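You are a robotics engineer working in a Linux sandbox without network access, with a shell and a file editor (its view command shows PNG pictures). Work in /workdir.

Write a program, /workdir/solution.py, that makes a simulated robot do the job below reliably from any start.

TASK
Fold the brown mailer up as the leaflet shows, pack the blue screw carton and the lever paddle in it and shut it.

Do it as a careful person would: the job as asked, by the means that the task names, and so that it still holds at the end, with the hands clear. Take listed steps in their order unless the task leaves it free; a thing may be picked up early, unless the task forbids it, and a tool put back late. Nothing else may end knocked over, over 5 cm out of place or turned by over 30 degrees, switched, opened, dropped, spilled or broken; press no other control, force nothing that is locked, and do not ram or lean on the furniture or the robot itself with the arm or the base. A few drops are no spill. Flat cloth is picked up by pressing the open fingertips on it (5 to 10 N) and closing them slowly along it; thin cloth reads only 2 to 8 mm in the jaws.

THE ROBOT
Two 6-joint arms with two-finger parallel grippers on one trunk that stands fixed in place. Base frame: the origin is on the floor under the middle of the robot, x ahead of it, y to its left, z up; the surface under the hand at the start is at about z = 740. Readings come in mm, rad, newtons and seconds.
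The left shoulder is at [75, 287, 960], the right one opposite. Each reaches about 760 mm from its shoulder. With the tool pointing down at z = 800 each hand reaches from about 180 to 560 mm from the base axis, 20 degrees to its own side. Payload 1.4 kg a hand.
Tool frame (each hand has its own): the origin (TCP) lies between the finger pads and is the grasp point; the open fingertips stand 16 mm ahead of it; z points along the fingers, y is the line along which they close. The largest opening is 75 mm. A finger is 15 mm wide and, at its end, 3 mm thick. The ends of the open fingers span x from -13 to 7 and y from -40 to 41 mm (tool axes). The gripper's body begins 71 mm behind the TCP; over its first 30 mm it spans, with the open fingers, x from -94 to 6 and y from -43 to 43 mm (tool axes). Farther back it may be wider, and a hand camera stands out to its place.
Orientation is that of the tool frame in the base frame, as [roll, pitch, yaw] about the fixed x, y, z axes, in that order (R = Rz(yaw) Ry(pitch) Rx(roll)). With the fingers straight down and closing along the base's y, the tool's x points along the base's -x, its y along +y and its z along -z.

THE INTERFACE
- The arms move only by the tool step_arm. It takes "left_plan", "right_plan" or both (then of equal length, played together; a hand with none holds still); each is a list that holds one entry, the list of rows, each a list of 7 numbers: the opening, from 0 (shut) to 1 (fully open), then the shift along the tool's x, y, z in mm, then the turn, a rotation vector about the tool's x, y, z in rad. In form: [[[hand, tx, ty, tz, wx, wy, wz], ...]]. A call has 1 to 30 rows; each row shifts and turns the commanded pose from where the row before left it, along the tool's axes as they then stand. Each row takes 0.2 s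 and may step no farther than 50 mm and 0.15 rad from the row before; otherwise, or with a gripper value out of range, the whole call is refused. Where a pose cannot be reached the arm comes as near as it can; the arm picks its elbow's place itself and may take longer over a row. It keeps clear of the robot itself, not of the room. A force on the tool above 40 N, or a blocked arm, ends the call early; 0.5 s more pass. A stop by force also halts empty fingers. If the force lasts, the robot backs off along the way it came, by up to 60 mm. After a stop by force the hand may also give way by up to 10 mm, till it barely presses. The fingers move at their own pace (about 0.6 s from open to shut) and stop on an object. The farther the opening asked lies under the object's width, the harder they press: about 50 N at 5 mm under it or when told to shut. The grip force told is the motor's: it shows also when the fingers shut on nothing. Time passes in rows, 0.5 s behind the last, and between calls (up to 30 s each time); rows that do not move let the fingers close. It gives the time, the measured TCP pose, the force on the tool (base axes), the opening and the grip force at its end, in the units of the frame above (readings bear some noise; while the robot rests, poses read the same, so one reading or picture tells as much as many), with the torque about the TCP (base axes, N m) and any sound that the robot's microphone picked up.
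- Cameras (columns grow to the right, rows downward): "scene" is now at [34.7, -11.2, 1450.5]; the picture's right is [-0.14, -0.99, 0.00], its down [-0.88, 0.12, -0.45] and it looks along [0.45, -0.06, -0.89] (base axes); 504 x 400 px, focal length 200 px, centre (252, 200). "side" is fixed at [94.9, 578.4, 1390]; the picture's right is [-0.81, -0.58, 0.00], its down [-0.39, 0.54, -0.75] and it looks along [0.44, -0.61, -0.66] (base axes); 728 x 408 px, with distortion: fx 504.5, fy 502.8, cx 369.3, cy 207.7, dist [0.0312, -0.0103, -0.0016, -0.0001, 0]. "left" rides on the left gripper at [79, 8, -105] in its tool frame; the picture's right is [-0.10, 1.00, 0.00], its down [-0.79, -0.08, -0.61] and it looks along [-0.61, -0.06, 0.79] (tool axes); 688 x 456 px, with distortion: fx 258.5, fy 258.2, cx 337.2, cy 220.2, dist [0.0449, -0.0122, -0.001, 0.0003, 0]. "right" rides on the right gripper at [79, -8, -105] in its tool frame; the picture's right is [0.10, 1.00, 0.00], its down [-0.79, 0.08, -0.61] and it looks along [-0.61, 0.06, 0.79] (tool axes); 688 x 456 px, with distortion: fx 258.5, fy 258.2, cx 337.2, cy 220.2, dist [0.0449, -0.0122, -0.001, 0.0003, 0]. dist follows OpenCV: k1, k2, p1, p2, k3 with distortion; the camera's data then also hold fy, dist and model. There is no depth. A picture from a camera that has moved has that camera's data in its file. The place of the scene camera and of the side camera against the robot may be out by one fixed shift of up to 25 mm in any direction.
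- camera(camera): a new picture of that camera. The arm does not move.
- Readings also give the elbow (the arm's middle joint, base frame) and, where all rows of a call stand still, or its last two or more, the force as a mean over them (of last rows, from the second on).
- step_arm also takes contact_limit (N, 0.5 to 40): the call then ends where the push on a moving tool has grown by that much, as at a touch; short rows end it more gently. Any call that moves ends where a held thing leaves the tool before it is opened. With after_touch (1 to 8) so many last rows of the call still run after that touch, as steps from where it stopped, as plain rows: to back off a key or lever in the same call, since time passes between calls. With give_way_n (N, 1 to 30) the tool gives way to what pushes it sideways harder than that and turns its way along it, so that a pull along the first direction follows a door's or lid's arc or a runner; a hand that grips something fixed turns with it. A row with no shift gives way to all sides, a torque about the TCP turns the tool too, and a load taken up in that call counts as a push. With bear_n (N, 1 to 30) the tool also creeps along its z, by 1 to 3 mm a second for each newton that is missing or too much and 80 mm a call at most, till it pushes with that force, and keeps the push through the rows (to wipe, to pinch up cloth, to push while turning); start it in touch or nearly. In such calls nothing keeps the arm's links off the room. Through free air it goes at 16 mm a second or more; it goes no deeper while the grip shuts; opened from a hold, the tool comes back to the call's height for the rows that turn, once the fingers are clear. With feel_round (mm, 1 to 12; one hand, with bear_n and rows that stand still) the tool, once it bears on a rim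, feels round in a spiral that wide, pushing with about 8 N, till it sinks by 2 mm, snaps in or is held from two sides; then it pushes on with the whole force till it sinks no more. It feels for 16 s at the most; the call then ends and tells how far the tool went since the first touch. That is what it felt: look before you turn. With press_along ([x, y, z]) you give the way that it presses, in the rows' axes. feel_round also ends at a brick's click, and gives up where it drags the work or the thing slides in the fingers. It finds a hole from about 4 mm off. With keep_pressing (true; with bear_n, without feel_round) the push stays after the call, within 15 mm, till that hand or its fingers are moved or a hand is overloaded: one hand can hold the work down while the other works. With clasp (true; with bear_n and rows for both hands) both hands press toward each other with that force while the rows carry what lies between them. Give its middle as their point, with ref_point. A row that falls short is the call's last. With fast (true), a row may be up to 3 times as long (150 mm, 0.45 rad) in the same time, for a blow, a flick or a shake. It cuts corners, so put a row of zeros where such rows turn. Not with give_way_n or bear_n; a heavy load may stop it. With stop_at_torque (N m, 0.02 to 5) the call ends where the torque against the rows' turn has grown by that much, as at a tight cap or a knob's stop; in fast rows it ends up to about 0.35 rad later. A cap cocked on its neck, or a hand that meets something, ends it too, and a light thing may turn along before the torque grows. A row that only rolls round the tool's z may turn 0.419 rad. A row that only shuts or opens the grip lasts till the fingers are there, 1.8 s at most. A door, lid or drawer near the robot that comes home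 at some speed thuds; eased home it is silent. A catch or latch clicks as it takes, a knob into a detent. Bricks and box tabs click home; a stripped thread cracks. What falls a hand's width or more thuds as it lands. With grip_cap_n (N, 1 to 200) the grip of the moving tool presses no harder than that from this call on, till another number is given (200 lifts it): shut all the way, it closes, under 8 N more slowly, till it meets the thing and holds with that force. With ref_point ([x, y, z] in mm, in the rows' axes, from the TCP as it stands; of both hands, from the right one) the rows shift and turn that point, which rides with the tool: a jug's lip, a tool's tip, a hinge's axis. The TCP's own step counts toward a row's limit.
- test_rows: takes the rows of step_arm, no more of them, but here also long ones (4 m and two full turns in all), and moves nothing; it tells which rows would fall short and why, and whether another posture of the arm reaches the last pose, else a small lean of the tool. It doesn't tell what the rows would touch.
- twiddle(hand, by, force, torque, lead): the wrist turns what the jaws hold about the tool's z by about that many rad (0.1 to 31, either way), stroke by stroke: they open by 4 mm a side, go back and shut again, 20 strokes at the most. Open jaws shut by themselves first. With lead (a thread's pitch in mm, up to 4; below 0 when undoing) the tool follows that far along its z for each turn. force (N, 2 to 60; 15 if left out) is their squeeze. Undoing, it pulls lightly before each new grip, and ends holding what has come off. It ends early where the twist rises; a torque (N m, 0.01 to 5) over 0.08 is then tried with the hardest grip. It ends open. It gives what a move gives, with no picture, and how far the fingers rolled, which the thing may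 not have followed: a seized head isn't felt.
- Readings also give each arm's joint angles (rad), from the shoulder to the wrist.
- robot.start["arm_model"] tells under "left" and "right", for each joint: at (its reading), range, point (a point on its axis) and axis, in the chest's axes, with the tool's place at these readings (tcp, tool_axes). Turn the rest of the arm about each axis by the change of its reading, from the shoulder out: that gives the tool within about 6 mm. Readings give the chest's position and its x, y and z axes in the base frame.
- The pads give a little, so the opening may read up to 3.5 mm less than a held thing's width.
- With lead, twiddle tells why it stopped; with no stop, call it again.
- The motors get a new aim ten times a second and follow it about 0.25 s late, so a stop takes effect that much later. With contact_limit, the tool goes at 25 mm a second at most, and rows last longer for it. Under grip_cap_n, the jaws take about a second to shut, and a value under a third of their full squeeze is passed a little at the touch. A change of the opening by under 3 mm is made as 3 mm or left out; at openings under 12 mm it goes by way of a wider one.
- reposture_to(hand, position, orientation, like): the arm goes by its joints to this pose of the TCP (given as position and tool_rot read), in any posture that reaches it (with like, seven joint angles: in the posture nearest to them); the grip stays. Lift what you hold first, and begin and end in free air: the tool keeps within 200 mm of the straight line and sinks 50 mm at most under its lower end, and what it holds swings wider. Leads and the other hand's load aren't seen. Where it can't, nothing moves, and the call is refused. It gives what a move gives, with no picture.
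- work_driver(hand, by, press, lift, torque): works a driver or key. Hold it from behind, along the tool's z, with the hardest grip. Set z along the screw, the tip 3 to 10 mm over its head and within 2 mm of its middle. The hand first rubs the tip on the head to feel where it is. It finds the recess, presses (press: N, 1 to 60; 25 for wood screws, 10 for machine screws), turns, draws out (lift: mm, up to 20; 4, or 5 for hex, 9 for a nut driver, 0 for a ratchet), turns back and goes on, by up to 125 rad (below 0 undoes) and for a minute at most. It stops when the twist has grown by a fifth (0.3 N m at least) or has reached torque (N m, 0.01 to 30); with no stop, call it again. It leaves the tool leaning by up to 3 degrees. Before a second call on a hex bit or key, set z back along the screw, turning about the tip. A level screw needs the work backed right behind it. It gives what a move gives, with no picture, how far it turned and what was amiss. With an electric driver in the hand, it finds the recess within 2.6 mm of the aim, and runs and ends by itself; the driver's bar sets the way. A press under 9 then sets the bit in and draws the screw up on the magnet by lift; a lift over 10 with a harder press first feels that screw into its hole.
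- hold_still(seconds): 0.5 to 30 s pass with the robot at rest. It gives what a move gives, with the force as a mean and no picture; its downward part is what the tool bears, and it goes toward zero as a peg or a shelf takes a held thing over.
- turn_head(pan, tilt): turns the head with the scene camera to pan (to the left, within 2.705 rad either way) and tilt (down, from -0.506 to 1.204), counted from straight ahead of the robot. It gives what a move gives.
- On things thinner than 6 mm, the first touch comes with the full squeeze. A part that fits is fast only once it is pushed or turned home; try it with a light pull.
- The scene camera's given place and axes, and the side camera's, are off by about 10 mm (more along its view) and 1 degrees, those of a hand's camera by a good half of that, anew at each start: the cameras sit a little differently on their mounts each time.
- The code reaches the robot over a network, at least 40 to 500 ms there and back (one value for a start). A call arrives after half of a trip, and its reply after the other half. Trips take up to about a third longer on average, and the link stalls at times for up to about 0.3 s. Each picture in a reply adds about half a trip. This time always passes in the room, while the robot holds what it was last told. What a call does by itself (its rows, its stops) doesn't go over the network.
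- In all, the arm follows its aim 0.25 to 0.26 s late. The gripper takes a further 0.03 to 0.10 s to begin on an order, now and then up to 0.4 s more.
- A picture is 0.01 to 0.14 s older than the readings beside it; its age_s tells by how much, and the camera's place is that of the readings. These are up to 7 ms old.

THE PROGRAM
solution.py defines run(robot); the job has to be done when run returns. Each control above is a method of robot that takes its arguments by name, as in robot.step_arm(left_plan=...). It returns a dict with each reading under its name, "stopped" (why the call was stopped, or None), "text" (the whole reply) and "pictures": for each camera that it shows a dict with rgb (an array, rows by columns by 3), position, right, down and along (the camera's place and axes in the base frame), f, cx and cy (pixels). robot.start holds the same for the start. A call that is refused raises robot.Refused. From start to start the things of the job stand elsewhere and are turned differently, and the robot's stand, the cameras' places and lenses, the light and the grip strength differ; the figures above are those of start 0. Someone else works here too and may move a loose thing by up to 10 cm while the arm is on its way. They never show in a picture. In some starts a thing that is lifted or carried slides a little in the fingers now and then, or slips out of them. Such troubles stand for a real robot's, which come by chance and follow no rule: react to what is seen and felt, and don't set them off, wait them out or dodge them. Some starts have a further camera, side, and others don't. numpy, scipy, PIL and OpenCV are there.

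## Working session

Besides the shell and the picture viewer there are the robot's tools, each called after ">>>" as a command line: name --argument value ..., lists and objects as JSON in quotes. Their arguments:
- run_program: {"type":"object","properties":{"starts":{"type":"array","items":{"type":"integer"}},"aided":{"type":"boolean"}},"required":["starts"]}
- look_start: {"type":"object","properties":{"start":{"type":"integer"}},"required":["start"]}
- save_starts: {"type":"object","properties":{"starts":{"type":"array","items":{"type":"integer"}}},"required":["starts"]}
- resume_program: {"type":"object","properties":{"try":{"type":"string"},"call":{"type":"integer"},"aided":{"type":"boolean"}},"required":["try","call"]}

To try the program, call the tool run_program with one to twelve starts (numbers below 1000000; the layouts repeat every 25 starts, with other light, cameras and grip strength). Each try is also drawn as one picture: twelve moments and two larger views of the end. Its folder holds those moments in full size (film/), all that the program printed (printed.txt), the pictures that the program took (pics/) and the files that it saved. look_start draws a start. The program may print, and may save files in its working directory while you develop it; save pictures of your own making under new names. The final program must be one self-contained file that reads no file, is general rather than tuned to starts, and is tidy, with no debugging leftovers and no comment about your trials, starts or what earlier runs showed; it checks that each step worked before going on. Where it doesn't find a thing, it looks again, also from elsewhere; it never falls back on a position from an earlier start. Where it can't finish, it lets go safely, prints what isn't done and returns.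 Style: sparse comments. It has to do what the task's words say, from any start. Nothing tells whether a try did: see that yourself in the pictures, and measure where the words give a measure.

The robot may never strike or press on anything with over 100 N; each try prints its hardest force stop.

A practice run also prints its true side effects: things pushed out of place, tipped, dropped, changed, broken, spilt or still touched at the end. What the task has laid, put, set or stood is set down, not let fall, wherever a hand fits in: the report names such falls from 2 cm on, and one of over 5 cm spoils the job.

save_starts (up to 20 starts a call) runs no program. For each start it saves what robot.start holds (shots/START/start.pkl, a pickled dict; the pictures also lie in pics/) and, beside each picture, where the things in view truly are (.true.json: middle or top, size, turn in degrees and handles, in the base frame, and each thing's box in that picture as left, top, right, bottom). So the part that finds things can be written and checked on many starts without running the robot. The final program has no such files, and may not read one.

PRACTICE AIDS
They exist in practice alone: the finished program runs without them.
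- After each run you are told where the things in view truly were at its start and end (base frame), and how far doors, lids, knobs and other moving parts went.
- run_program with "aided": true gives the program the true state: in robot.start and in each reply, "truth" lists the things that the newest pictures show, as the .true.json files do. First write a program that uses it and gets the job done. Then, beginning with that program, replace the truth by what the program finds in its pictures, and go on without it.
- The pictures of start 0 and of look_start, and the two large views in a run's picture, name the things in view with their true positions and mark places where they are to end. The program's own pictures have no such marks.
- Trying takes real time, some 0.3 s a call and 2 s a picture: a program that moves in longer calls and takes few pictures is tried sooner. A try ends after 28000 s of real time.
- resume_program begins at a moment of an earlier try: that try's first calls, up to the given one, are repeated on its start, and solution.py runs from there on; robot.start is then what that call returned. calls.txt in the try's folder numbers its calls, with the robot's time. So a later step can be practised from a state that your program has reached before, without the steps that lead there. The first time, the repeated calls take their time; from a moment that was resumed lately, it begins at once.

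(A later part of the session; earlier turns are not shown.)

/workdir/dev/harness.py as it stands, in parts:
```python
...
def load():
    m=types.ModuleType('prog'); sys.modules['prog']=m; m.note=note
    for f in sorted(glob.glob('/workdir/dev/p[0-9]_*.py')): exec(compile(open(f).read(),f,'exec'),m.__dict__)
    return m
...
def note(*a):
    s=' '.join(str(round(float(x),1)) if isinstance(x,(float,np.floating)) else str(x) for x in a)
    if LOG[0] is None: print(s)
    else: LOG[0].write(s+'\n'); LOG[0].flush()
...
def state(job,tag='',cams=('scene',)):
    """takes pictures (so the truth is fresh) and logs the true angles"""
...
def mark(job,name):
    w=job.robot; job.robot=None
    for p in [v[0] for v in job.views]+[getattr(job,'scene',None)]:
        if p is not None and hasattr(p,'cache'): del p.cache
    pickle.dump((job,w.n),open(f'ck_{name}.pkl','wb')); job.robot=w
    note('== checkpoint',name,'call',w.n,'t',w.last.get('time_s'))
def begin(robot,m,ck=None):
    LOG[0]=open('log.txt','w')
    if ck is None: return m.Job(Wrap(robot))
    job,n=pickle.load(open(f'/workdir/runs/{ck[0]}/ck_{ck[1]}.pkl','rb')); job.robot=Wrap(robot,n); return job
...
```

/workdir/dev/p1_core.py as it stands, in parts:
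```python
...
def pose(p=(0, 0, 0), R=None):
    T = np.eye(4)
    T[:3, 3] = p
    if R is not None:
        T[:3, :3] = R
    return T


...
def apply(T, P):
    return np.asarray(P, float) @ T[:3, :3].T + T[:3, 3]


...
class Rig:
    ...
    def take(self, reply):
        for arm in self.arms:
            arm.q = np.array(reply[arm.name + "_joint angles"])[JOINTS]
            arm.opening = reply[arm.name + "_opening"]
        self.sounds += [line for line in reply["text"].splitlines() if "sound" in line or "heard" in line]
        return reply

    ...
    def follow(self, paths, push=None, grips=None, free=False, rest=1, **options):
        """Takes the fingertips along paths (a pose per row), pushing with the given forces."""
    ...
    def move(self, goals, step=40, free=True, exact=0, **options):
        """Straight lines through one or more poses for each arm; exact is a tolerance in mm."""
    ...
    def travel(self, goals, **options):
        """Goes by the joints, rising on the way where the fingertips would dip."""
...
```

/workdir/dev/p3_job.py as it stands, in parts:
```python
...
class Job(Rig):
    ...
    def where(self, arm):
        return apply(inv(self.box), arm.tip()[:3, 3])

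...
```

```bash
cd /workdir; cat dev/p2_see.py dev/p3_job.py dev/harness.py last.sh
```

```text
# ---------------------------------------------------------------- the flat blank

# The blank's frame: origin under the middle of its floor, x to its right, y toward the lid.
HALF_WIDTH, HALF_DEPTH, WALL = 93.2, 56.5, 65.0
BLANK = [(0, -121.4), (90, -121.4), (93, -118.5), (120, -117.5), (141, -104), (141, -58), (158, -58), (159, -54.4),
         (227.5, -51), (227.5, 51), (159, 54.4), (158, 58), (141, 58), (141, 104), (120, 117.5), (88, 119), (88, 125),
         (100, 129.5), (110, 137), (125, 153), (138, 170), (138, 204), (82, 223), (77, 231), (77, 270), (71.5, 283.5),
         (58, 289.5), (0, 289.5)]
CUT_EDGES = {
    "front": [[(12, -121.4), (88, -121.4)]],
    "front ear": [[(93, -118.5), (120, -117.5), (141, -104), (141, -64)]],
    "side": [[(144, -58), (157, -58)], [(160, -54.3), (227.5, -51), (227.5, -41)], [(227.5, -17), (227.5, 17)],
             [(227.5, 41), (227.5, 51), (160, 54.3)], [(157, 58), (144, 58)]],
    "back ear": [[(141, 64), (141, 104), (120, 117.5), (105, 118)]],
    "lid": [[(100, 129.5), (110, 137), (125, 153), (138, 170), (138, 204), (84, 222.5)],
            [(77, 234), (77, 270), (71.5, 283.5), (58, 289.5), (0, 289.5)]],
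}


def outline(parts=CUT_EDGES, sides=(1, -1)):
    """Points along the blank's cut edges, with their outward normals."""
    points, normals = [], []
    for line in (np.array(line, float) for part in parts for line in CUT_EDGES[part]):
        for a, b in zip(line, line[1:]):
            count, t = max(1, int(np.linalg.norm(b - a) / 4)), unit(b - a)
            for k in range(count):
                x, y = a + (b - a) * (k + 0.5) / count
                points += [[s * x, y, CARD] for s in sides]
                normals += [[s * t[1], -t[0], 0] for s in sides]
    return np.array(points), np.array(normals)


def find_edges(picture, place, points, normals, reach):
    """Looks across each outline point for the step from card to background."""
    light, red, tone = picture.channels()
    points = points.copy()
    points[((place[:3, 3] - points) * normals).sum(1) > 0, 2] -= CARD / 2
    uv = picture.project(points, place)
    along = picture.project(points + np.cross(UP, normals), place) - uv
    across = unit(np.c_[along[:, 1], -along[:, 0]])
    across *= np.sign(((picture.project(points + normals, place) - uv) * across).sum(1))[:, None]
    steps = np.arange(-reach - 3, reach + 3.1, 0.5)
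    light, red, tone = (picture.sample(c, uv[:, None] + across[:, None] * steps[:, None]) for c in (light, red, tone))
    drop = red[:, 4:-8] - red[:, 8:-4]
    fits = (tone[:, :-12] > -0.22) & (tone[:, 12:] < -0.36) & (light[:, 12:] > 0.72 * light[:, :-12])
    score = np.where(fits, np.nan_to_num(drop), 0)
    rows, best = np.arange(len(uv)), np.clip(score.argmax(1), 1, score.shape[1] - 2)
    a, b, c = (drop[rows, best + k] for k in (-1, 0, 1))
    offset = steps[6:-6][best] + 0.5 * np.clip(0.5 * (a - c) / np.minimum(a - 2 * b + c, -1e-3), -1, 1)
    good = (score[rows, best] > 6) & np.isfinite(offset) & ((points - place[:3, 3]) @ place[:3, 2] > 30)
    return points[good], (uv + across * offset[:, None])[good], across[good]


def edge_errors(picture, place, edges):
    points, uv, across = edges
    return ((picture.project(points, place) - uv) * across).sum(1)


def fit_camera(picture, place, model):
    """The camera's place in the blank's frame, from the outline; None if it does not fit."""
    for reach in (40, 25, 12, 5, 3):
        edges = find_edges(picture, place, *model, reach)
        if len(edges[0]) < 60:
            return None
        fit = least_squares(lambda x: np.r_[edge_errors(picture, place @ nudge(x), edges), x[:3] / 20, x[3:] / 100],
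                            np.zeros(6), loss="cauchy", f_scale=max(0.6, reach / 6), x_scale=[1, 1, 1, 5, 5, 5])
        place = place @ nudge(fit.x)
    if np.median(np.abs(fit.fun)) > 0.6:
        return None
    return place, fit.jac.T @ fit.jac


def fit_blank(pictures, blank, model, reaches=(20, 10, 4)):
    """Slides and turns the blank on the table till its outline fits the pictures."""
    def shifted(x):
        return blank @ pose([x[0], x[1], 0], about(UP, x[2] / 3))

    for reach in reaches:
        found = [(p, find_edges(p, inv(blank) @ p.place, *model, reach)) for p in pictures]
        count = sum(len(edges[0]) for _, edges in found)
        if count < 20:
            return blank, 0
        fit = least_squares(lambda x: np.concatenate([edge_errors(p, inv(shifted(x)) @ p.place, e) for p, e in found] + [x / 20]),
                            np.zeros(3), loss="cauchy", f_scale=max(1, reach / 5))
        blank = shifted(fit.x)
    return blank, int((np.abs(fit.fun) < 2).sum())


class TopView:
    """A picture laid out on a level plane."""

    def __init__(self, picture, z=TABLE, x=(80, 900), y=(-750, 750), size=4.0):
        self.size, self.origin = size, np.array([x[0], y[0]], float)
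        X, Y = np.meshgrid(np.arange(*x, size), np.arange(*y, size), indexing="ij")
        self.xy = np.stack([X, Y], -1)
        uv = picture.project(np.stack([X, Y, np.full(X.shape, z)], -1))
        self.light, self.red, self.tone = (picture.sample(c, uv) for c in picture.channels())
        self.rgb = picture.sample(picture.rgb.astype(np.float32), uv)


def search_blank(picture):
    """The best place and turn for the blank's shape among the brown of the scene picture."""
    view = TopView(picture, x=(-100, 1100), y=(-900, 900), size=6.0)
    brown = np.where(np.isnan(view.tone), 0, np.where(view.tone > -0.25, 1, -1)).astype(np.float32)
    shape = np.array(BLANK + [(-x, y) for x, y in BLANK[::-1]])
    best = (-np.inf, None)
    for yaw in range(0, 360, 4):
        corners = shape @ about(UP, yaw)[:2, :2].T / view.size + 55
        mask = cv2.fillPoly(np.zeros((111, 111), np.uint8), [np.round(corners[:, ::-1] * 16).astype(np.int32)], 1, shift=4)
        ring = cv2.dilate(mask, np.ones((7, 7), np.uint8)) - mask
        match = cv2.matchTemplate(brown, (mask / mask.sum() - 0.5 * ring / ring.sum()).astype(np.float32), cv2.TM_CCORR)
        i, j = np.unravel_index(match.argmax(), match.shape)
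        if match[i, j] > best[0]:
            best = (match[i, j], flat(*view.xy[i + 55, j + 55], yaw))
    return best[1] if best[0] > 0.9 else None


def fingertip_pixels(pictures):
    """Where the two open fingertips are in a hand camera: they stay dark whatever lies behind."""
    bright = np.percentile([cv2.GaussianBlur(p.rgb.max(2).astype(np.float32), (0, 0), 0.6) for p in pictures], 60, axis=0)
    found = []
    for side in (-1, 1):
        u, v = pictures[0].project([5, side * 39.3, 14.8], pictures[0].arm.mount).astype(int)
        window = bright[v - 45:v + 60, u - 45:u + 45]
        level = (np.percentile(window[-25:], 15) + np.median(window[:25])) / 2
        _, labels = cv2.connectedComponents((window < level).astype(np.uint8))
        rows, columns = np.nonzero(labels == np.bincount(labels[-1], labels[-1] > 0).argmax())
        end = rows < rows.min() + 5
        if rows.min() == 0 or end.sum() > 60:
            return None
        found.append([u - 45 + columns[end].mean(), v - 45 + rows[end].mean()])
    return np.array(found)


def calibrate(arms, views, tips, blanks):
    """Fits both arms' errors and the blank's places to hand pictures of the blank.

    A view is (picture, the camera's place in the blank's frame, its weight, index into blanks).
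    """
    size = len(Arm.PRIOR)
    floor = np.diag(np.array([0.6, 0.6, 0.6, 3, 3, 3]) ** 2)
    weights = [np.linalg.cholesky(np.linalg.inv(np.linalg.inv(info) + floor)).T for _, _, info, _ in views]

    def split(x):
        moved = [B @ pose([a, b, 0], about(UP, c / 3)) for B, (a, b, c) in zip(blanks, x[2 * size:].reshape(-1, 3))]
        return {arm: x[i * size:(i + 1) * size] for i, arm in enumerate(arms)}, moved

    def errors(x):
        cals, moved = split(x)
        out = []
        for (picture, place, _, index), weight in zip(views, weights):
            D = inv(moved[index] @ place) @ picture.arm.camera(picture.q, picture.lag, cals[picture.arm])
            out.append(weight @ np.r_[D[:3, 3], 1000 * turn_of(D[:3, :3])])
        for arm, cal in cals.items():
            picture = next(view[0] for view in views if view[0].arm is arm)
            seen = picture.project([[5, -39.3, 14.8], [5, 39.3, 14.8]], arm.mount @ nudge(cal[12:18]))
            out += [(seen - tips[arm]).ravel() / 0.5, (cal - Arm.PRIOR) / Arm.SPREAD]
        return np.concatenate(out)

    fit = least_squares(errors, np.r_[arms[0].cal, arms[1].cal, np.zeros(3 * len(blanks))], loss="soft_l1", f_scale=2.0, max_nfev=15)
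    cals, moved = split(fit.x)
    for arm in arms:
        arm.cal = cals[arm]
    return moved, np.sqrt((fit.fun[:6 * len(views)].reshape(-1, 6) ** 2).mean(1))


# ---------------------------------------------------------------- the job

class Job(Rig):
    def __init__(self, robot):
        super().__init__(robot)
        self.views, self.blanks, self.tips = [], [], {}
        self.box = None

    def at(self, x, y, z, heading=0, pitch=0, roll=0):
        """A fingertip pose in the box's frame; heading counts from the direction of the lid."""
        return self.box @ pose([x, y, z], facing(90 + heading, pitch, roll))

    def where(self, arm):
        return apply(inv(self.box), arm.tip()[:3, 3])

    def parked(self, arm):
        return pose([290, arm.side * 420, 950], facing(arm.side * 10))

    def park(self, *arms):
        self.travel({arm: [raised(arm.goal, max(0, 900 - arm.goal[2, 3])), self.parked(arm)] for arm in arms or self.arms})

    def find_blank(self):
        self.park()
        for pan, tilt in ((0, 1.1), (0.25, 1.0), (-0.25, 1.0)):
            self.take(self.robot.turn_head(pan=pan, tilt=tilt))
            self.scene = self.look()
            blank = search_blank(self.scene)
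            if blank is not None:
                self.box = fit_blank([self.scene], blank, outline(), (4, 3, 2))[0]
                return
        raise Failed("the flat mailer is not in sight")

    def viewpoint(self, arm, target, height, swing, lean, sway):
        """A pose from which the hand's camera sees the target above its own fingers."""
        spot = target + height * UP
        for _ in range(4):
            T = arm.leaning(spot, arm.bearing(spot) + arm.side * swing, lean, arm.side * sway)
            camera = T @ pose(-TIP) @ arm.mount
            ray = camera[:3, :3] @ [0, -0.3, 1]
            spot = spot + 0.8 * (target - camera[:3, 3] - ray * (target[2] - camera[2, 3]) / ray[2])
            spot[0] = max(spot[0], 260)
        return T

    def survey(self, stations):
        """Both hands look at the flat blank from several sides; this calibrates them."""
        model, index = outline(), len(self.blanks)
        self.blanks.append(self.box)
        middle = apply(self.box, [0, 50, 0])
        for arm in self.arms:
            pictures = []
            for dx, dy, *station in stations:
                T = self.viewpoint(arm, middle + [dx, arm.side * dy, 0], *station)
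                self.travel({arm: T})
                pictures.append(self.look(arm))
                fit = fit_camera(pictures[-1], inv(self.box) @ pictures[-1].place, model)
                if fit:
                    self.views.append((pictures[-1], *fit, index))
            if arm not in self.tips:
                self.tips[arm] = fingertip_pixels(pictures)
            self.park(arm)
        self.blanks, misfit = calibrate(self.arms, self.views, self.tips, self.blanks)
        self.box = self.blanks[-1]
        note("calibration", np.round(misfit, 1), *(np.round(a.cal, 1) for a in self.arms))
        for arm in self.arms:
            arm.goal = arm.tip()


STATIONS = [(-60, 110, 150, 0, 0, 0), (-40, 60, 110, 50, 5, -20), (0, 30, 130, 95, 10, 10), (0, -40, 70, 30, 25, 15),
            (-70, 0, 100, -20, -10, -10), (-30, 30, 140, -60, 10, 15), (20, 90, 90, -95, 20, -10), (-40, 120, 60, -20, 30, 0),
            (-90, 20, 60, -50, 5, 15)]
"""dev only: builds the program from its parts, adds checkpoints, logging and debug pictures"""
import os, sys, pickle, types, glob, time, traceback
import numpy as np
np.set_printoptions(precision=1,suppress=True,linewidth=220)
def load():
    m=types.ModuleType('prog'); sys.modules['prog']=m; m.note=note
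    for f in sorted(glob.glob('/workdir/dev/p[0-9]_*.py')): exec(compile(open(f).read(),f,'exec'),m.__dict__)
    return m
LOG=[None]
def note(*a):
    s=' '.join(str(round(float(x),1)) if isinstance(x,(float,np.floating)) else str(x) for x in a)
    if LOG[0] is None: print(s)
    else: LOG[0].write(s+'\n'); LOG[0].flush()
class Wrap:
    def __init__(s,robot,n=0): s.r=robot; s.n=n; s.start=robot.start; s.Refused=robot.Refused; s.truth=robot.start.get('truth'); s.last=robot.start; s.T={}
    def __getattr__(s,k):
        f=getattr(s.r,k)
        def g(**kw):
            t=time.time(); r=f(**kw); s.n+=1; a=s.T.setdefault(k,[0,0,0]); a[0]+=1; a[1]+=time.time()-t; a[2]+=r.get('time_s',s.last.get('time_s',0))-s.last.get('time_s',0); TIMES.update(s.T)
            if r.get('truth'): s.truth=r['truth']
            if 'time_s' in r: s.last=r
            for key in r:
                if key not in KNOWN and not key.startswith(('left_','right_')) and 'joints allow' not in key: note('  [',s.n,key,':',r[key],']')
            if r.get('stopped'): note('  [',s.n,'STOPPED',r['stopped'],']')
            return r
        return g
KNOWN={'stopped','text','time_s','chest position','chest axes','head pan, tilt','truth','pictures','taken'}
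def short(n): return n.replace('brown mailer ','').replace('right ','R').replace('left ','L').replace(' wall','').replace('front ear','fe').replace('back ear','be').replace('lid wing','wing')
def state(job,tag='',cams=('scene',)):
    """takes pictures (so the truth is fresh) and logs the true angles"""
    T={t['name']:t for t in job.robot.truth or []} if not cams else {}
    for c in cams:
        r=job.robot.camera(camera=c); SHOTS.append((f'{job.robot.n} {tag}',r['pictures'][c]['rgb'],c))
        for t in r.get('truth') or []: T[t['name']]=t
    m=T.get('brown mailer',{})
    note(f'#{job.robot.n}',tag,'| box',m.get('centre'),m.get('yaw'),m.get('tilt'),'|',' '.join(f"{short(n)}={t['now']:.0f}" for n,t in sorted(T.items()) if 'now' in t and abs(t['now'])>1.5))
    return T
SHOTS=[]; TIMES={}
def sheet():
    import cv2
    if not SHOTS: return
    ims=[]
    for tag,rgb,c in SHOTS:
        rgb=np.asarray(rgb)
        if c=='scene': rgb=rgb[90:290,110:394]
        im=cv2.resize(rgb,(560,380),interpolation=cv2.INTER_CUBIC); im=(255*(im/255.)**0.8).astype(np.uint8)
        cv2.putText(im,tag,(5,20),0,0.6,(255,255,0),2); ims.append(im)
    for k in range(0,len(ims),12):
        P=ims[k:k+12]; P+=[P[0]*0]*(-len(P)%3)
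        cv2.imwrite(f'sheet{k//12}.jpg',np.vstack([np.hstack(P[i:i+3]) for i in range(0,len(P),3)])[:,:,::-1],[1,88])
def mark(job,name):
    w=job.robot; job.robot=None
    for p in [v[0] for v in job.views]+[getattr(job,'scene',None)]:
        if p is not None and hasattr(p,'cache'): del p.cache
    pickle.dump((job,w.n),open(f'ck_{name}.pkl','wb')); job.robot=w
    note('== checkpoint',name,'call',w.n,'t',w.last.get('time_s'))
def begin(robot,m,ck=None):
    LOG[0]=open('log.txt','w')
    if ck is None: return m.Job(Wrap(robot))
    job,n=pickle.load(open(f'/workdir/runs/{ck[0]}/ck_{ck[1]}.pkl','rb')); job.robot=Wrap(robot,n); return job
def guard(f):
    def run(robot):
        t=time.time()
        try: f(robot)
        except Exception: note(traceback.format_exc()[-900:])
        finally: sheet(); note('real s',time.time()-t,{k:np.round(v) for k,v in TIMES.items()})
    return run
#!/bin/bash
d=$(ls -d /workdir/runs/* | tail -1); echo $d; cat $d/log.txt; tail -1 $d/calls.txt; for f in $d/sheet*.jpg; do [ -f $f ] && cp $f /workdir/v/; done; true
```

```bash
cd /workdir; ls v runs start0/pics; cat runs/011*/log.txt; cat shots/8/pics/000_scene.true.json 2>/dev/null | head -c 3500; ls shots/8 shots/8/pics
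```

```text
runs:
003_start0
004_start0
005_start0
005_start1
006_start1
007_start8
008_start8
009_start8
010_start8
011_start8

start0/pics:
000_left.json
000_left.png
000_right.json
000_right.png
000_scene.json
000_scene.png
000_side.json
000_side.png

v:
a.jpg
a.png
b.png
sheet0.jpg
sheet1.jpg
down [ -28.1 -126.9    1.9] [30.2 34.9 -2.2] [-0.4, -1.6, 7.4]
#45 down | box [426.0, -13.0, 741.0] -79.0 0 | 
pushed [ -25.2 -121.6    1.8] [30.9 35.6 -1.9] [-8.7, 6.5, 4.3]
#46 pushed | box [426.0, -13.0, 741.0] -79.0 0 | 
z3 [ -25.3 -121.8    2.4] [31.  35.1 -2. ] [0.9, -6.8, -4.2]
#47 z3 | box [426.0, -13.0, 741.0] -79.0 0 | 
z6 [ -25.2 -121.     3.8] [31.  35.1 -2. ] [-1.5, -7.0, -6.3]
#48 z6 | box [426.0, -13.0, 741.0] -79.0 0 | 
z10 [ -25.4 -120.6    7. ] [30.8 35.9 -1.5] [-5.7, -0.2, -6.8]
#50 z10 | box [426.0, -13.0, 741.0] -79.0 0 | front=4
back [ -25.6 -139.5   17.2] [30.8 35.4 -2.3] [4.1, -6.2, -4.0]
#51 back | box [426.0, -13.0, 741.0] -79.0 0 | 
[-55.  -87.6   9.1]
down [-57.4 -90.1  10.5] [30.7 35.7 -1.9] [-1.2, -0.7, 7.9]
#54 down | box [426.0, -13.0, 741.0] -79.0 0 | 
pushed [-52.7 -82.6  11.9] [30.6 35.7 -1.9] [-12.1, 7.0, 4.7]
#55 pushed | box [426.0, -13.0, 741.0] -79.0 0 | 
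z3 [-53.4 -82.9  12.3] [30.6 35.7 -1.9] [-0.1, -7.6, -5.1]
#56 z3 | box [426.0, -13.0, 741.0] -79.0 0 | 
z6 [-53.8 -82.4  13.2] [30.6 35.7 -1.9] [-5.4, -0.1, -5.7]
#57 z6 | box [426.0, -13.0, 741.0] -79.0 0 | front=2
z10 [-55.1 -80.1  15.9] [31.2 36.3 -2.6] [-5.3, -1.1, -6.2]
#59 z10 | box [428.0, -13.0, 741.0] -80.0 0 | front=3
real s 96.2 {'step_arm': array([14., 89., 28.]), 'camera': array([4., 7., 0.])}
{"time_s": 0.0, "things": [{"name": "brown mailer", "centre": [426.0, -13.0, 741.0], "size": [186.0, 113.0, 3.0], "yaw": -79.0, "tilt": 0, "foot_top_z": [740.0, 743.0], "box": [257, 187, 313, 217]}, {"name": "blue screw carton", "centre": [332.0, 430.0, 750.0], "size": [75.0, 46.0, 21.0], "yaw": -137.0, "tilt": 0, "foot_top_z": [740.0, 761.0], "box": [141, 191, 164, 216]}, {"name": "brown mailer inside", "top": [430.0, -12.0, 743.0], "size": [142.0, 86.0], "yaw": -79.0}, {"name": "lever paddle", "centre": [528.0, -310.0, 748.0], "size": [85.0, 37.0, 17.0], "yaw": -148.0, "tilt": 0, "foot_top_z": [740.0, 757.0], "box": [368, 178, 384, 200]}, {"name": "brown mailer left inner wall", "centre": [388.0, 180.0, 741.0], "handles": [[384.0, 204.0, 741.0]], "moves": "turns", "axis": [0.98, 0.19, 0.0], "pivot": [394.0, 149.0, 741.0], "now": 0.0, "shut_open": [90.0, 0.0], "box": [217, 188, 237, 216]}, {"name": "brown mailer right front ear", "centre": [361.0, -143.0, 741.0], "handles": [[369.0, -161.0, 741.0]], "moves": "turns", "axis": [-0.98, -0.19, 0.0], "pivot": [355.0, -118.0, 741.0], "now": -0.0, "shut_open": [90.0, 0.0], "box": [313, 217, 330, 235]}, {"name": "brown mailer left wall top", "centre": [395.0, 146.0, 741.0], "moves": "turns", "axis": [0.98, 0.19, 0.0], "pivot": [396.0, 142.0, 741.0], "now": 0.0, "shut_open": [90.0, 0.0], "box": [236, 188, 239, 216]}, {"name":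 "brown mailer left outer wall", "centre": [402.0, 111.0, 741.0], "moves": "turns", "axis": [0.98, 0.19, 0.0], "pivot": [408.0, 78.0, 741.0], "now": -0.0, "shut_open": [90.0, 0.0], "box": [238, 187, 258, 218]}, {"name": "brown mailer front wall", "centre": [339.0, -30.0, 741.0], "moves": "turns", "axis": [-0.19, 0.98, 0.0], "pivot": [370.0, -24.0, 741.0], "now": 0.0, "shut_open": [90.0, 0.0], "box": [258, 216, 315, 236]}, {"name": "brown mailer left front ear", "centre": [318.0, 83.0, 741.0], "handles": [[318.0, 103.0, 741.0]], "moves": "turns", "axis": [0.98, 0.19, 0.0], "pivot": [321.0, 58.0, 741.0], "now": -0.0, "shut_open": [90.0, 0.0], "box": [243, 218, 259, 235]}, {"name": "brown mailer right outer wall", "centre": [450.0, -137.0, 741.0], "moves": "turns", "axis": [-0.98, -0.19, 0.0], "pivot": [443.0, -105.0, 741.0], "now": -0.0, "shut_open": [90.0, 0.0], "box": [309, 186, 333, 217]}, {"name": "brown mailer right wall top", "centre": [456.0, -172.0, 741.0], "moves": "turns", "axis": [-0.98, -0.19, 0.0], "pivot": [456.0, -169.0, 741.0], "now": 0.0, "shut_open": [90.0, 0.0], "box": [329, 193, 335, 216]}, {"name": "brown mailer left back ear", "centre": [490.0, 116.0, 741.0], "handles": [[482.0, 135.0, 741.0]], "moves": "turns", "axis": [0.98, 0.19, 0.0], "pivot": [497.0, 92.0, 741.0], "now": 0.0, "shut_open": [90.0, 0.0], "box": [243, 173, 258, 187]}, {"name": "brown mailer right inner wall", "centre": [463.0, -207.0, 741.0], "handles": [[468.0, -231.0, 741.0]], "moves": "turns", "axis": [-0.98, -0.19, 0.0], "pivot": [457.0, -175.0, 741.0], "now": 0.0, "shut_open": [90.0, 0.0], "box": [331, 193, 352, 216]}, {"name": "brown mailer right back ear", "centre": [534.0, -109.0, 741.0], "handles": [[533.0, -129.0, 741.0]], "moves": "turns", "axis": [-0.98, -0.19, 0.0], "pivot":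 [531.0, -84.0, 741.0], "now": 0.0, "shut_open": [90.0, 0.0], "box": [307, 172, 323, 186]}, {"name": "brown mailer back wall", "centre": [513.0, 4.0, 741.0], "moves": "turns", "axis": [0.19, -0.98, 0.0], "pivot": [481.0, -2.0, 741.0], "now": -0.0, "shut_open": [90.0, 0.0], "box": [257, 172, 309, 187]}]}shots/8:
pics
start.pkl

shots/8/pics:
000_left.json
000_left.png
000_left.true.json
000_right.json
000_right.png
000_right.true.json
000_scene.json
000_scene.png
000_scene.true.json
000_side.json
000_side.png
000_side.true.json
```

View /workdir/start0/pics/000_side.png

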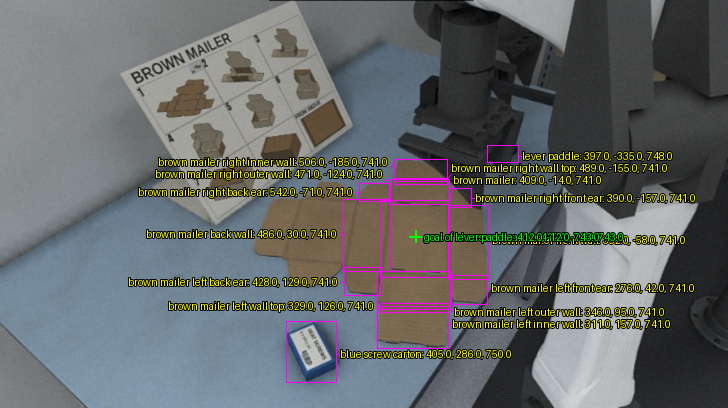

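```bash
cd /workdir; nproc; cat > solution.py <<'EOF'
import sys; sys.path.insert(0,'/workdir/dev')
from harness import *
m=load(); globals().update({k:v for k,v in m.__dict__.items() if k[0]!='_'})
@guard
def run(robot):
    j=begin(robot,m,('009_start8','cal')); L,R=j.left,j.right
    def rep(t,cams=()): note(t,j.where(L),j.where(R),j.robot.last['left_contact_force']); state(j,t,cams)
    F=lambda x,y,z:j.box[:3,:3]@[x,y,z]
    o=(-90,30,12); X=-25
    j.travel({R:j.at(20,35,40,90,35,0),L:j.at(X,-129,40,*o)},grips={L:[0],R:[0]})
    j.move({R:j.at(20,35,3,90,35,0),L:j.at(X,-129,1,*o)},step=10,free=False)
    j.move({R:R.goal},free=False,push={R:[0,0,-20]})
    rep('down',('side',))
    j.follow({L:[j.at(X,-124,0,*o)]*3},push={L:[F(0,f,0) for f in (1.5,3,5)]}); rep('pushed')
    def arc(a,r,off=0):
        a=np.radians(a); return j.at(X,-56.5-r*np.cos(a)-off*np.sin(a)-3,r*np.sin(a)-off*np.cos(a),*o)
    def rad(a,f): a=np.radians(a); return F(0,f*np.cos(a),-f*np.sin(a)*0)
    for A in ((3,6,9,12,15),(19,23,27,31),(36,41,46)):
        j.follow({L:[arc(a,64.5) for a in A]},push={L:[rad(a,4.5) for a in A]}); rep(f'a{A[-1]}',('side',))
    j.follow({L:[arc(a,r,2) for a,r in ((50,60),(58,55),(66,52),(74,52),(82,52),(90,52))]}); rep('a90',('side',))
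    j.follow({L:[arc(a,52,2) for a in (75,60,45,30)]}); rep('rel',('side',))
    for top in (110,130):
        j.follow({L:[arc(a,52,2) for a in np.arange(40,top+1,10)]}); rep(f'a{top}',('side',))
        j.follow({L:[arc(a,52,2) for a in np.arange(top-15,25,-15)]}); rep('rel',())
    j.take(j.robot.hold_still(seconds=5)); rep('wait',('side',))
EOF
```

```text
2
```

>>> resume_program --try "runs/009_start8" --call 41 --aided true

```text
start 8: the program ran to its end; ended at 116 s after 23 calls; force stops 0; side effects: spares is still touched; picture: runs/012_start8/film.png
truly, at the start (base frame, mm): brown mailer middle [426.0, -13.0, 741.0], turned -79.0 degrees; blue screw carton middle [332.0, 430.0, 750.0], turned -137.0 degrees; brown mailer inside top [430.0, -12.0, 743.0], turned -79.0 degrees; lever paddle middle [528.0, -310.0, 748.0], turned -148.0 degrees; brown mailer left inner wall middle [388.0, 180.0, 741.0], turned to 0.0 degrees (shut 90.0, open 0.0); brown mailer right front ear middle [361.0, -143.0, 741.0], turned to -0.0 degrees (shut 90.0, open 0.0); brown mailer left wall top middle [395.0, 146.0, 741.0], turned to 0.0 degrees (shut 90.0, open 0.0); brown mailer left outer wall middle [402.0, 111.0, 741.0], turned to -0.0 degrees (shut 90.0, open 0.0); brown mailer front wall middle [339.0, -30.0, 741.0], turned to 0.0 degrees (shut 90.0, open 0.0); brown mailer left front ear middle [318.0, 83.0, 741.0], turned to -0.0 degrees (shut 90.0, open 0.0); brown mailer right outer wall middle [450.0, -137.0, 741.0], turned to -0.0 degrees (shut 90.0, open 0.0); brown mailer right wall top middle [456.0, -172.0, 741.0], turned to 0.0 degrees (shut 90.0, open 0.0); brown mailer left back ear middle [490.0, 116.0, 741.0], turned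 to 0.0 degrees (shut 90.0, open 0.0); brown mailer right inner wall middle [463.0, -207.0, 741.0], turned to 0.0 degrees (shut 90.0, open 0.0); brown mailer right back ear middle [534.0, -109.0, 741.0], turned to 0.0 degrees (shut 90.0, open 0.0); brown mailer back wall middle [513.0, 4.0, 741.0], turned to -0.0 degrees (shut 90.0, open 0.0)
truly, at the end (base frame, mm): brown mailer middle [426.0, -13.0, 741.0], turned -79.0 degrees; blue screw carton middle [332.0, 430.0, 750.0], turned -137.0 degrees; brown mailer inside top [430.0, -12.0, 743.0], turned -79.0 degrees; lever paddle middle [528.0, -310.0, 748.0], turned -148.0 degrees; brown mailer front wall middle [339.0, -30.0, 742.0], turned to 0.7 degrees (shut 90.0, open 0.0); brown mailer back wall middle [514.0, 4.0, 741.0], turned to 0.0 degrees (shut 90.0, open 0.0); brown mailer left front ear middle [318.0, 83.0, 742.0], turned to 0.0 degrees (shut 90.0, open 0.0); brown mailer right outer wall middle [450.0, -137.0, 742.0], turned to 0.0 degrees (shut 90.0, open 0.0); brown mailer right back ear middle [534.0, -109.0, 742.0], turned to 0.0 degrees (shut 90.0, open 0.0); brown mailer right wall top middle [457.0, -172.0, 742.0], turned to -0.0 degrees (shut 90.0, open 0.0); brown mailer right front ear middle [362.0, -143.0, 742.0], turned to 0.0 degrees (shut 90.0, open 0.0); brown mailer left outer wall middle [402.0, 111.0, 742.0], turned to 0.0 degrees (shut 90.0, open 0.0); brown mailer lid middle [600.0, 20.0, 741.0], turned to -0.0 degrees (shut 90.0, open 0.0); brown mailer left back ear middle [491.0, 116.0, 742.0], turned to 0.0 degrees (shut 90.0, open 0.0); brown mailer right lid wing middle [620.0, -84.0, 742.0], turned to 0.0 degrees (shut 90.0, open 0.0); brown mailer right inner wall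 middle [464.0, -207.0, 742.0], turned to -0.0 degrees (shut 90.0, open 0.0)
truly, parts that move: brown mailer left inner wall turns from 90 (shut) to 0 (open) degrees: 0 at the start, 0 to 0 on the way, -0 at the end; brown mailer right front ear turns from 90 (shut) to 0 (open) degrees: -0 at the start, -0 to -0 on the way, 0 at the end; brown mailer left wall top turns from 90 (shut) to 0 (open) degrees: 0 at the start, 0 to 0 on the way, -0 at the end; brown mailer left outer wall turns from 90 (shut) to 0 (open) degrees: -0 at the start, -0 to -0 on the way, 0 at the end; brown mailer front wall turns from 90 (shut) to 0 (open) degrees: 0 at the start, 0 to 0.7 on the way, 0.7 at the end; brown mailer left front ear turns from 90 (shut) to 0 (open) degrees: -0 at the start, -0 to -0 on the way, 0 at the end; brown mailer right outer wall turns from 90 (shut) to 0 (open) degrees: -0 at the start, -0 to -0 on the way, 0 at the end; brown mailer right wall top turns from 90 (shut) to 0 (open) degrees: 0 at the start, 0 to 0 on the way, -0 at the end
```

```bash
cd /workdir; ./last.sh
```

```text
/workdir/runs/012_start8
down [ -28.9 -128.3    3.8] [19.9 28.6 -0.1] [-1.4, 2.2, 12.3]
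#45 down | box [426.0, -13.0, 741.0] -79.0 0 | 
pushed [ -25.4 -120.9    4.3] [19.8 28.4 -0.5] [-13.1, 9.2, 10.7]
#46 pushed | box [426.0, -13.0, 741.0] -79.0 0 | 
a15 [-23.3 -97.7  25.4] [20.2 29.5  0.1] [-0.8, -0.5, -5.3]
#48 a15 | box [426.0, -13.0, 741.0] -79.0 0 | 
a31 [-18.7 -91.7  43.2] [20.2 29.5  0.1] [-1.6, -0.4, -7.0]
#50 a31 | box [426.0, -13.0, 741.0] -79.0 0 | 
a46 [-19.2 -84.9  55. ] [19.9 29.1  0.2] [-1.5, -0.3, -5.9]
#52 a46 | box [426.0, -13.0, 741.0] -79.0 0 | 
a90 [-23.  -59.7  53.3] [19.9 29.3 -0. ] [-7.3, 5.7, 1.5]
#54 a90 | box [426.0, -13.0, 741.0] -79.0 0 | 
rel [ -26.7 -106.5   23.5] [19.5 29.1  0.1] [1.6, -0.4, 4.0]
#56 rel | box [426.0, -13.0, 741.0] -79.0 0 | 
a110 [-24.7 -43.6  48.2] [19.5 29.1  0.1] [-7.2, 4.8, 1.5]
#58 a110 | box [426.0, -13.0, 741.0] -79.0 0 | 
rel [ -25.7 -105.6   26. ] [20.5 29.1  0.1] [1.7, 1.1, 4.2]
#59 rel | box [426.0, -13.0, 741.0] -79.0 0 | 
a130 [-23.5 -26.5  43. ] [20.3 29.9  0.6] [-7.3, 4.8, 2.7]
#61 a130 | box [426.0, -13.0, 741.0] -79.0 0 | 
rel [ -26.6 -105.    29.1] [20.  29.7  0.7] [2.1, 0.1, 4.5]
#62 rel | box [426.0, -13.0, 741.0] -79.0 0 | 
wait [ -25.4 -105.3   29.5] [20.1 29.3 -0.1] [0.9, -0.3, 4.8]
#64 wait | box [426.0, -13.0, 741.0] -79.0 0 | 
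real s 108.6 {'step_arm': array([13., 79., 34.]), 'camera': array([ 9., 15.,  0.]), 'hold_still': array([ 1., 14.,  6.])}
64 115.3 s camera
```

```bash
cd /workdir; sed -i 's/o=(-90,30,12)/o=(-90,5,12)/' solution.py; sed -i "s/rep('down',('side',))/rep('down',('left',))/" solution.py
```

```text
(no output)
```

View /workdir/v/sheet0.jpg

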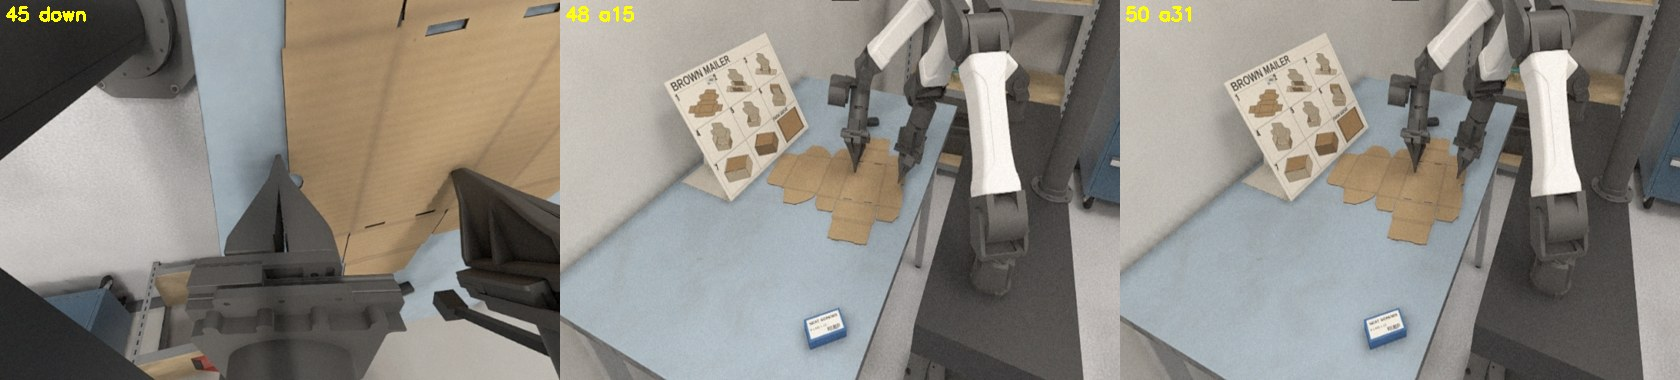

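>>> resume_program --try "runs/009_start8" --call 41 --aided true

```text
start 8: the program ran to its end; ended at 92 s after 10 calls; force stops 0; side effects: spares is still touched; picture: runs/013_start8/film.png
truly, at the start (base frame, mm): brown mailer middle [426.0, -13.0, 741.0], turned -79.0 degrees; blue screw carton middle [332.0, 430.0, 750.0], turned -137.0 degrees; brown mailer inside top [430.0, -12.0, 743.0], turned -79.0 degrees; lever paddle middle [528.0, -310.0, 748.0], turned -148.0 degrees; brown mailer left inner wall middle [388.0, 180.0, 741.0], turned to 0.0 degrees (shut 90.0, open 0.0); brown mailer right front ear middle [361.0, -143.0, 741.0], turned to -0.0 degrees (shut 90.0, open 0.0); brown mailer left wall top middle [395.0, 146.0, 741.0], turned to 0.0 degrees (shut 90.0, open 0.0); brown mailer left outer wall middle [402.0, 111.0, 741.0], turned to -0.0 degrees (shut 90.0, open 0.0); brown mailer front wall middle [339.0, -30.0, 741.0], turned to 0.0 degrees (shut 90.0, open 0.0); brown mailer left front ear middle [318.0, 83.0, 741.0], turned to -0.0 degrees (shut 90.0, open 0.0); brown mailer right outer wall middle [450.0, -137.0, 741.0], turned to -0.0 degrees (shut 90.0, open 0.0); brown mailer right wall top middle [456.0, -172.0, 741.0], turned to 0.0 degrees (shut 90.0, open 0.0); brown mailer left back ear middle [490.0, 116.0, 741.0], turned to 0.0 degrees (shut 90.0, open 0.0); brown mailer right inner wall middle [463.0, -207.0, 741.0], turned to 0.0 degrees (shut 90.0, open 0.0); brown mailer right back ear middle [534.0, -109.0, 741.0], turned to 0.0 degrees (shut 90.0, open 0.0); brown mailer back wall middle [513.0, 4.0, 741.0], turned to -0.0 degrees (shut 90.0, open 0.0)
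truly, at the end (base frame, mm): brown mailer middle [426.0, -13.0, 741.0], turned -79.0 degrees; blue screw carton middle [332.0, 430.0, 750.0], turned -137.0 degrees; brown mailer inside top [430.0, -12.0, 743.0], turned -79.0 degrees; lever paddle middle [528.0, -310.0, 748.0], turned -148.0 degrees; brown mailer front wall middle [339.0, -30.0, 742.0], turned to 0.8 degrees (shut 90.0, open 0.0); brown mailer back wall middle [514.0, 4.0, 742.0], turned to 0.0 degrees (shut 90.0, open 0.0); brown mailer right outer wall middle [450.0, -137.0, 742.0], turned to 0.0 degrees (shut 90.0, open 0.0); brown mailer right back ear middle [534.0, -110.0, 742.0], turned to 0.0 degrees (shut 90.0, open 0.0); brown mailer left front ear middle [319.0, 84.0, 742.0], turned to 0.0 degrees (shut 90.0, open 0.0); brown mailer right wall top middle [457.0, -172.0, 742.0], turned to -0.0 degrees (shut 90.0, open 0.0); brown mailer right front ear middle [362.0, -142.0, 742.0], turned to 0.0 degrees (shut 90.0, open 0.0); brown mailer lid middle [600.0, 20.0, 742.0], turned to -0.0 degrees (shut 90.0, open 0.0); brown mailer left outer wall middle [403.0, 111.0, 742.0], turned to 0.0 degrees (shut 90.0, open 0.0); brown mailer left back ear middle [491.0, 116.0, 742.0], turned to 0.0 degrees (shut 90.0, open 0.0); brown mailer right lid wing middle [620.0, -84.0, 742.0], turned to 0.0 degrees (shut 90.0, open 0.0); brown mailer right inner wall middle [463.0, -207.0, 742.0], turned to -0.0 degrees (shut 90.0, open 0.0)
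truly, parts that move: brown mailer left inner wall turns from 90 (shut) to 0 (open) degrees: 0 at the start, 0 to 0 on the way, 0 at the end; brown mailer right front ear turns from 90 (shut) to 0 (open) degrees: -0 at the start, -0 to -0 on the way, 0 at the end; brown mailer left wall top turns from 90 (shut) to 0 (open) degrees: 0 at the start, 0 to 0 on the way, 0 at the end; brown mailer left outer wall turns from 90 (shut) to 0 (open) degrees: -0 at the start, -0 to -0 on the way, 0 at the end; brown mailer front wall turns from 90 (shut) to 0 (open) degrees: 0 at the start, 0 to 0.8 on the way, 0.8 at the end; brown mailer left front ear turns from 90 (shut) to 0 (open) degrees: -0 at the start, -0 to -0 on the way, 0 at the end; brown mailer right outer wall turns from 90 (shut) to 0 (open) degrees: -0 at the start, -0 to -0 on the way, 0 at the end; brown mailer right wall top turns from 90 (shut) to 0 (open) degrees: 0 at the start, 0 to 0 on the way, -0 at the end
```

```bash
cd /workdir; ./last.sh
```

```text
/workdir/runs/013_start8
down [ -26.3 -128.2    1. ] [22.  30.6  0.4] [0.4, -1.1, 6.9]
#45 down | box [426.0, -13.0, 741.0] -79.0 0 | 
pushed [ -26.2 -120.6    1.5] [22.4 30.7  0.3] [-6.0, -1.4, 4.9]
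#46 pushed | box [426.0, -13.0, 741.0] -79.0 0 | 
a15 [ -16.3 -102.5   23. ] [22.3 30.9  0.7] [-0.4, 0.0, -4.7]
#48 a15 | box [426.0, -13.0, 741.0] -79.0 0 | 
a31 [-17.6 -98.4  37.3] [22.4 30.4 -0.2] [-1.1, 0.4, -5.1]
#50 a31 | box [426.0, -13.0, 741.0] -79.0 0 | 
  [ 51 left hand out of reach, approached as far as the arm can : row 2 (row 2: the arm would meet the other arm; short by 9.0 mm and 0.017 rad) ]
Traceback (most recent call last):
  File "/workdir/dev/harness.py", line 64, in run
    try: f(robot)
         ~^^^^^^^
  File "solution.py", line 19, in run
    j.follow({L:[arc(a,64.5) for a in A]},push={L:[rad(a,4.5) for a in A]}); rep(f'a{A[-1]}',('side',))
    ~~~~~~~~^^^^^^^^^^^^^^^^^^^^^^^^^^^^^^^^^^^^^^^^^^^^^^^^^^^^^^^^^^^^^^^
  File "/workdir/dev/p1_core.py", line 270, in follow
    self.send(aims, grips, **options)
    ~~~~~~~~~^^^^^^^^^^^^^^^^^^^^^^^^
  File "/workdir/dev/p1_core.py", line 252, in send
    raise Failed(f"a move was cut short: {trouble} {reply.get(trouble, '')}")
prog.Failed: a move was cut short: left hand out of reach, approached as far as the arm can row 2 (row 2: the arm would meet the other arm; short by 9.0 mm and 0.017 rad)

real s 37.0 {'step_arm': array([ 7., 32., 16.]), 'camera': array([3., 5., 0.])}
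51 91.8 s step_arm
```

```bash
cd /workdir
cat > solution.py <<'EOF'
import sys; sys.path.insert(0,'/workdir/dev')
from harness import *
m=load(); globals().update({k:v for k,v in m.__dict__.items() if k[0]!='_'})
@guard
def run(robot):
    j=begin(robot,m,('009_start8','cal')); L,R=j.left,j.right
    def rep(t,cams=()): 
        T=inv(j.box)@R.tip(); w=R.opening/2
        note(t,apply(T,[0,-w,0]),apply(T,[0,w,0]),R.opening,j.robot.last['right_grip_force']); state(j,t,cams)
    X=40
    P=lambda z,roll,w=75,y=-50: j.at(X,y,z,90,3,roll)@pose([0,w/2,0])
    j.travel({R:P(30,-2.3),L:j.at(-110,-90,25,-90,20,0)})
    j.move({R:P(4,-2.3)},step=10,free=False)
    j.move({R:P(3,-2.3)},free=False,push={R:[0,0,-12]})
    rep('down',('left',))
    j.follow({R:[P(3,-1,71)]*6},push={R:[0,0,-12]},grips={R:[0]},grip_cap_n=6); rep('squeezed',('left',))
    for A in ((1,3,5,7),(10,13,16),(20,24,28,32)):
        j.follow({R:[P(3,a,R.opening) for a in A]},push={R:[0,0,-12]}); rep(f'a{A[-1]}',('left',))
    j.follow({R:[P(3,32,75)]*3+[P(15,32,75)]},grips={R:[1]}); rep('open',('left',))
    mark(j,'lift')
EOF
```

```text
(no output)
```

>>> resume_program --try "runs/009_start8" --call 41 --aided true

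```text
start 8: the program ran to its end; ended at 80 s after 1 calls; force stops 0; side effects: none; picture: runs/014_start8/film.png
truly, at the start (base frame, mm): brown mailer middle [426.0, -13.0, 741.0], turned -79.0 degrees; blue screw carton middle [332.0, 430.0, 750.0], turned -137.0 degrees; brown mailer inside top [430.0, -12.0, 743.0], turned -79.0 degrees; lever paddle middle [528.0, -310.0, 748.0], turned -148.0 degrees; brown mailer left inner wall middle [388.0, 180.0, 741.0], turned to 0.0 degrees (shut 90.0, open 0.0); brown mailer right front ear middle [361.0, -143.0, 741.0], turned to -0.0 degrees (shut 90.0, open 0.0); brown mailer left wall top middle [395.0, 146.0, 741.0], turned to 0.0 degrees (shut 90.0, open 0.0); brown mailer left outer wall middle [402.0, 111.0, 741.0], turned to -0.0 degrees (shut 90.0, open 0.0); brown mailer front wall middle [339.0, -30.0, 741.0], turned to 0.0 degrees (shut 90.0, open 0.0); brown mailer left front ear middle [318.0, 83.0, 741.0], turned to -0.0 degrees (shut 90.0, open 0.0); brown mailer right outer wall middle [450.0, -137.0, 741.0], turned to -0.0 degrees (shut 90.0, open 0.0); brown mailer right wall top middle [456.0, -172.0, 741.0], turned to 0.0 degrees (shut 90.0, open 0.0); brown mailer left back ear middle [490.0, 116.0, 741.0], turned to 0.0 degrees (shut 90.0, open 0.0); brown mailer right inner wall middle [463.0, -207.0, 741.0], turned to 0.0 degrees (shut 90.0, open 0.0); brown mailer right back ear middle [534.0, -109.0, 741.0], turned to 0.0 degrees (shut 90.0, open 0.0); brown mailer back wall middle [513.0, 4.0, 741.0], turned to -0.0 degrees (shut 90.0, open 0.0)
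truly, at the end (base frame, mm): brown mailer middle [426.0, -13.0, 741.0], turned -79.0 degrees; blue screw carton middle [332.0, 430.0, 750.0], turned -137.0 degrees; brown mailer inside top [430.0, -12.0, 743.0], turned -79.0 degrees; brown mailer left front ear middle [318.0, 83.0, 741.0], turned to -0.0 degrees (shut 90.0, open 0.0); brown mailer right front ear middle [361.0, -143.0, 741.0], turned to -0.0 degrees (shut 90.0, open 0.0); brown mailer front wall middle [339.0, -30.0, 741.0], turned to 0.0 degrees (shut 90.0, open 0.0); brown mailer left outer wall middle [402.0, 111.0, 741.0], turned to -0.0 degrees (shut 90.0, open 0.0); brown mailer left wall top middle [395.0, 146.0, 741.0], turned to 0.0 degrees (shut 90.0, open 0.0); brown mailer right outer wall middle [450.0, -137.0, 741.0], turned to -0.0 degrees (shut 90.0, open 0.0); brown mailer left inner wall middle [388.0, 180.0, 741.0], turned to 0.0 degrees (shut 90.0, open 0.0); brown mailer right inner wall middle [463.0, -207.0, 741.0], turned to 0.0 degrees (shut 90.0, open 0.0); brown mailer left back ear middle [490.0, 116.0, 741.0], turned to 0.0 degrees (shut 90.0, open 0.0); brown mailer right back ear middle [534.0, -109.0, 741.0], turned to 0.0 degrees (shut 90.0, open 0.0); brown mailer back wall middle [513.0, 4.0, 741.0], turned to -0.0 degrees (shut 90.0, open 0.0); brown mailer right lid wing middle [619.0, -84.0, 741.0], turned to 0.0 degrees (shut 90.0, open 0.0); brown mailer left lid wing middle [579.0, 124.0, 741.0], turned to 0.0 degrees (shut 90.0, open 0.0)
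truly, parts that move: brown mailer left inner wall turns from 90 (shut) to 0 (open) degrees: 0 at the start, 0 to 0 on the way, 0 at the end; brown mailer right front ear turns from 90 (shut) to 0 (open) degrees: -0 at the start, -0 to -0 on the way, -0 at the end; brown mailer left wall top turns from 90 (shut) to 0 (open) degrees: 0 at the start, 0 to 0 on the way, 0 at the end; brown mailer left outer wall turns from 90 (shut) to 0 (open) degrees: -0 at the start, -0 to -0 on the way, -0 at the end; brown mailer front wall turns from 90 (shut) to 0 (open) degrees: 0 at the start, 0 to 0 on the way, 0 at the end; brown mailer left front ear turns from 90 (shut) to 0 (open) degrees: -0 at the start, -0 to -0 on the way, -0 at the end; brown mailer right outer wall turns from 90 (shut) to 0 (open) degrees: -0 at the start, -0 to -0 on the way, -0 at the end; brown mailer right wall top turns from 90 (shut) to 0 (open) degrees: 0 at the start, 0 to 0 on the way, 0 at the end
```

```bash
cd /workdir; ./last.sh
```

```text
/workdir/runs/014_start8
  [ 42 right hand out of reach, approached as far as the arm can : row 17 (row 17: the arm would meet the other arm; short by 30.0 mm and 0.122 rad) ]
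Traceback (most recent call last):
  File "/workdir/dev/harness.py", line 64, in run
    try: f(robot)
         ~^^^^^^^
  File "solution.py", line 12, in run
    j.travel({R:P(30,-2.3),L:j.at(-110,-90,25,-90,20,0)})
    ~~~~~~~~^^^^^^^^^^^^^^^^^^^^^^^^^^^^^^^^^^^^^^^^^^^^^
  File "/workdir/dev/p1_core.py", line 310, in travel
    self.follow(paths, free=True, **options)
    ~~~~~~~~~~~^^^^^^^^^^^^^^^^^^^^^^^^^^^^^
  File "/workdir/dev/p1_core.py", line 270, in follow
    self.send(aims, grips, **options)
    ~~~~~~~~~^^^^^^^^^^^^^^^^^^^^^^^^
  File "/workdir/dev/p1_core.py", line 252, in send
    raise Failed(f"a move was cut short: {trouble} {reply.get(trouble, '')}")
prog.Failed: a move was cut short: right hand out of reach, approached as far as the arm can row 17 (row 17: the arm would meet the other arm; short by 30.0 mm and 0.122 rad)

real s 3.7 {'step_arm': array([1., 4., 4.])}
42 79.6 s step_arm
```

```bash
cd /workdir; sed -i 's/L:j.at(-110,-90,25,-90,20,0)/L:j.at(-150,-90,25,-90,40,0)/' solution.py
cat >> solution.py <<'EOF'
    r=j.robot.r.test_rows(left_plan=[[[1,-20,0,0,0,0,0]]*12],right_plan=[[[1,0,0,-5,0,0,0]]*12]); note(r['text'],list(r))
EOF
```

```text
(no output)
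```

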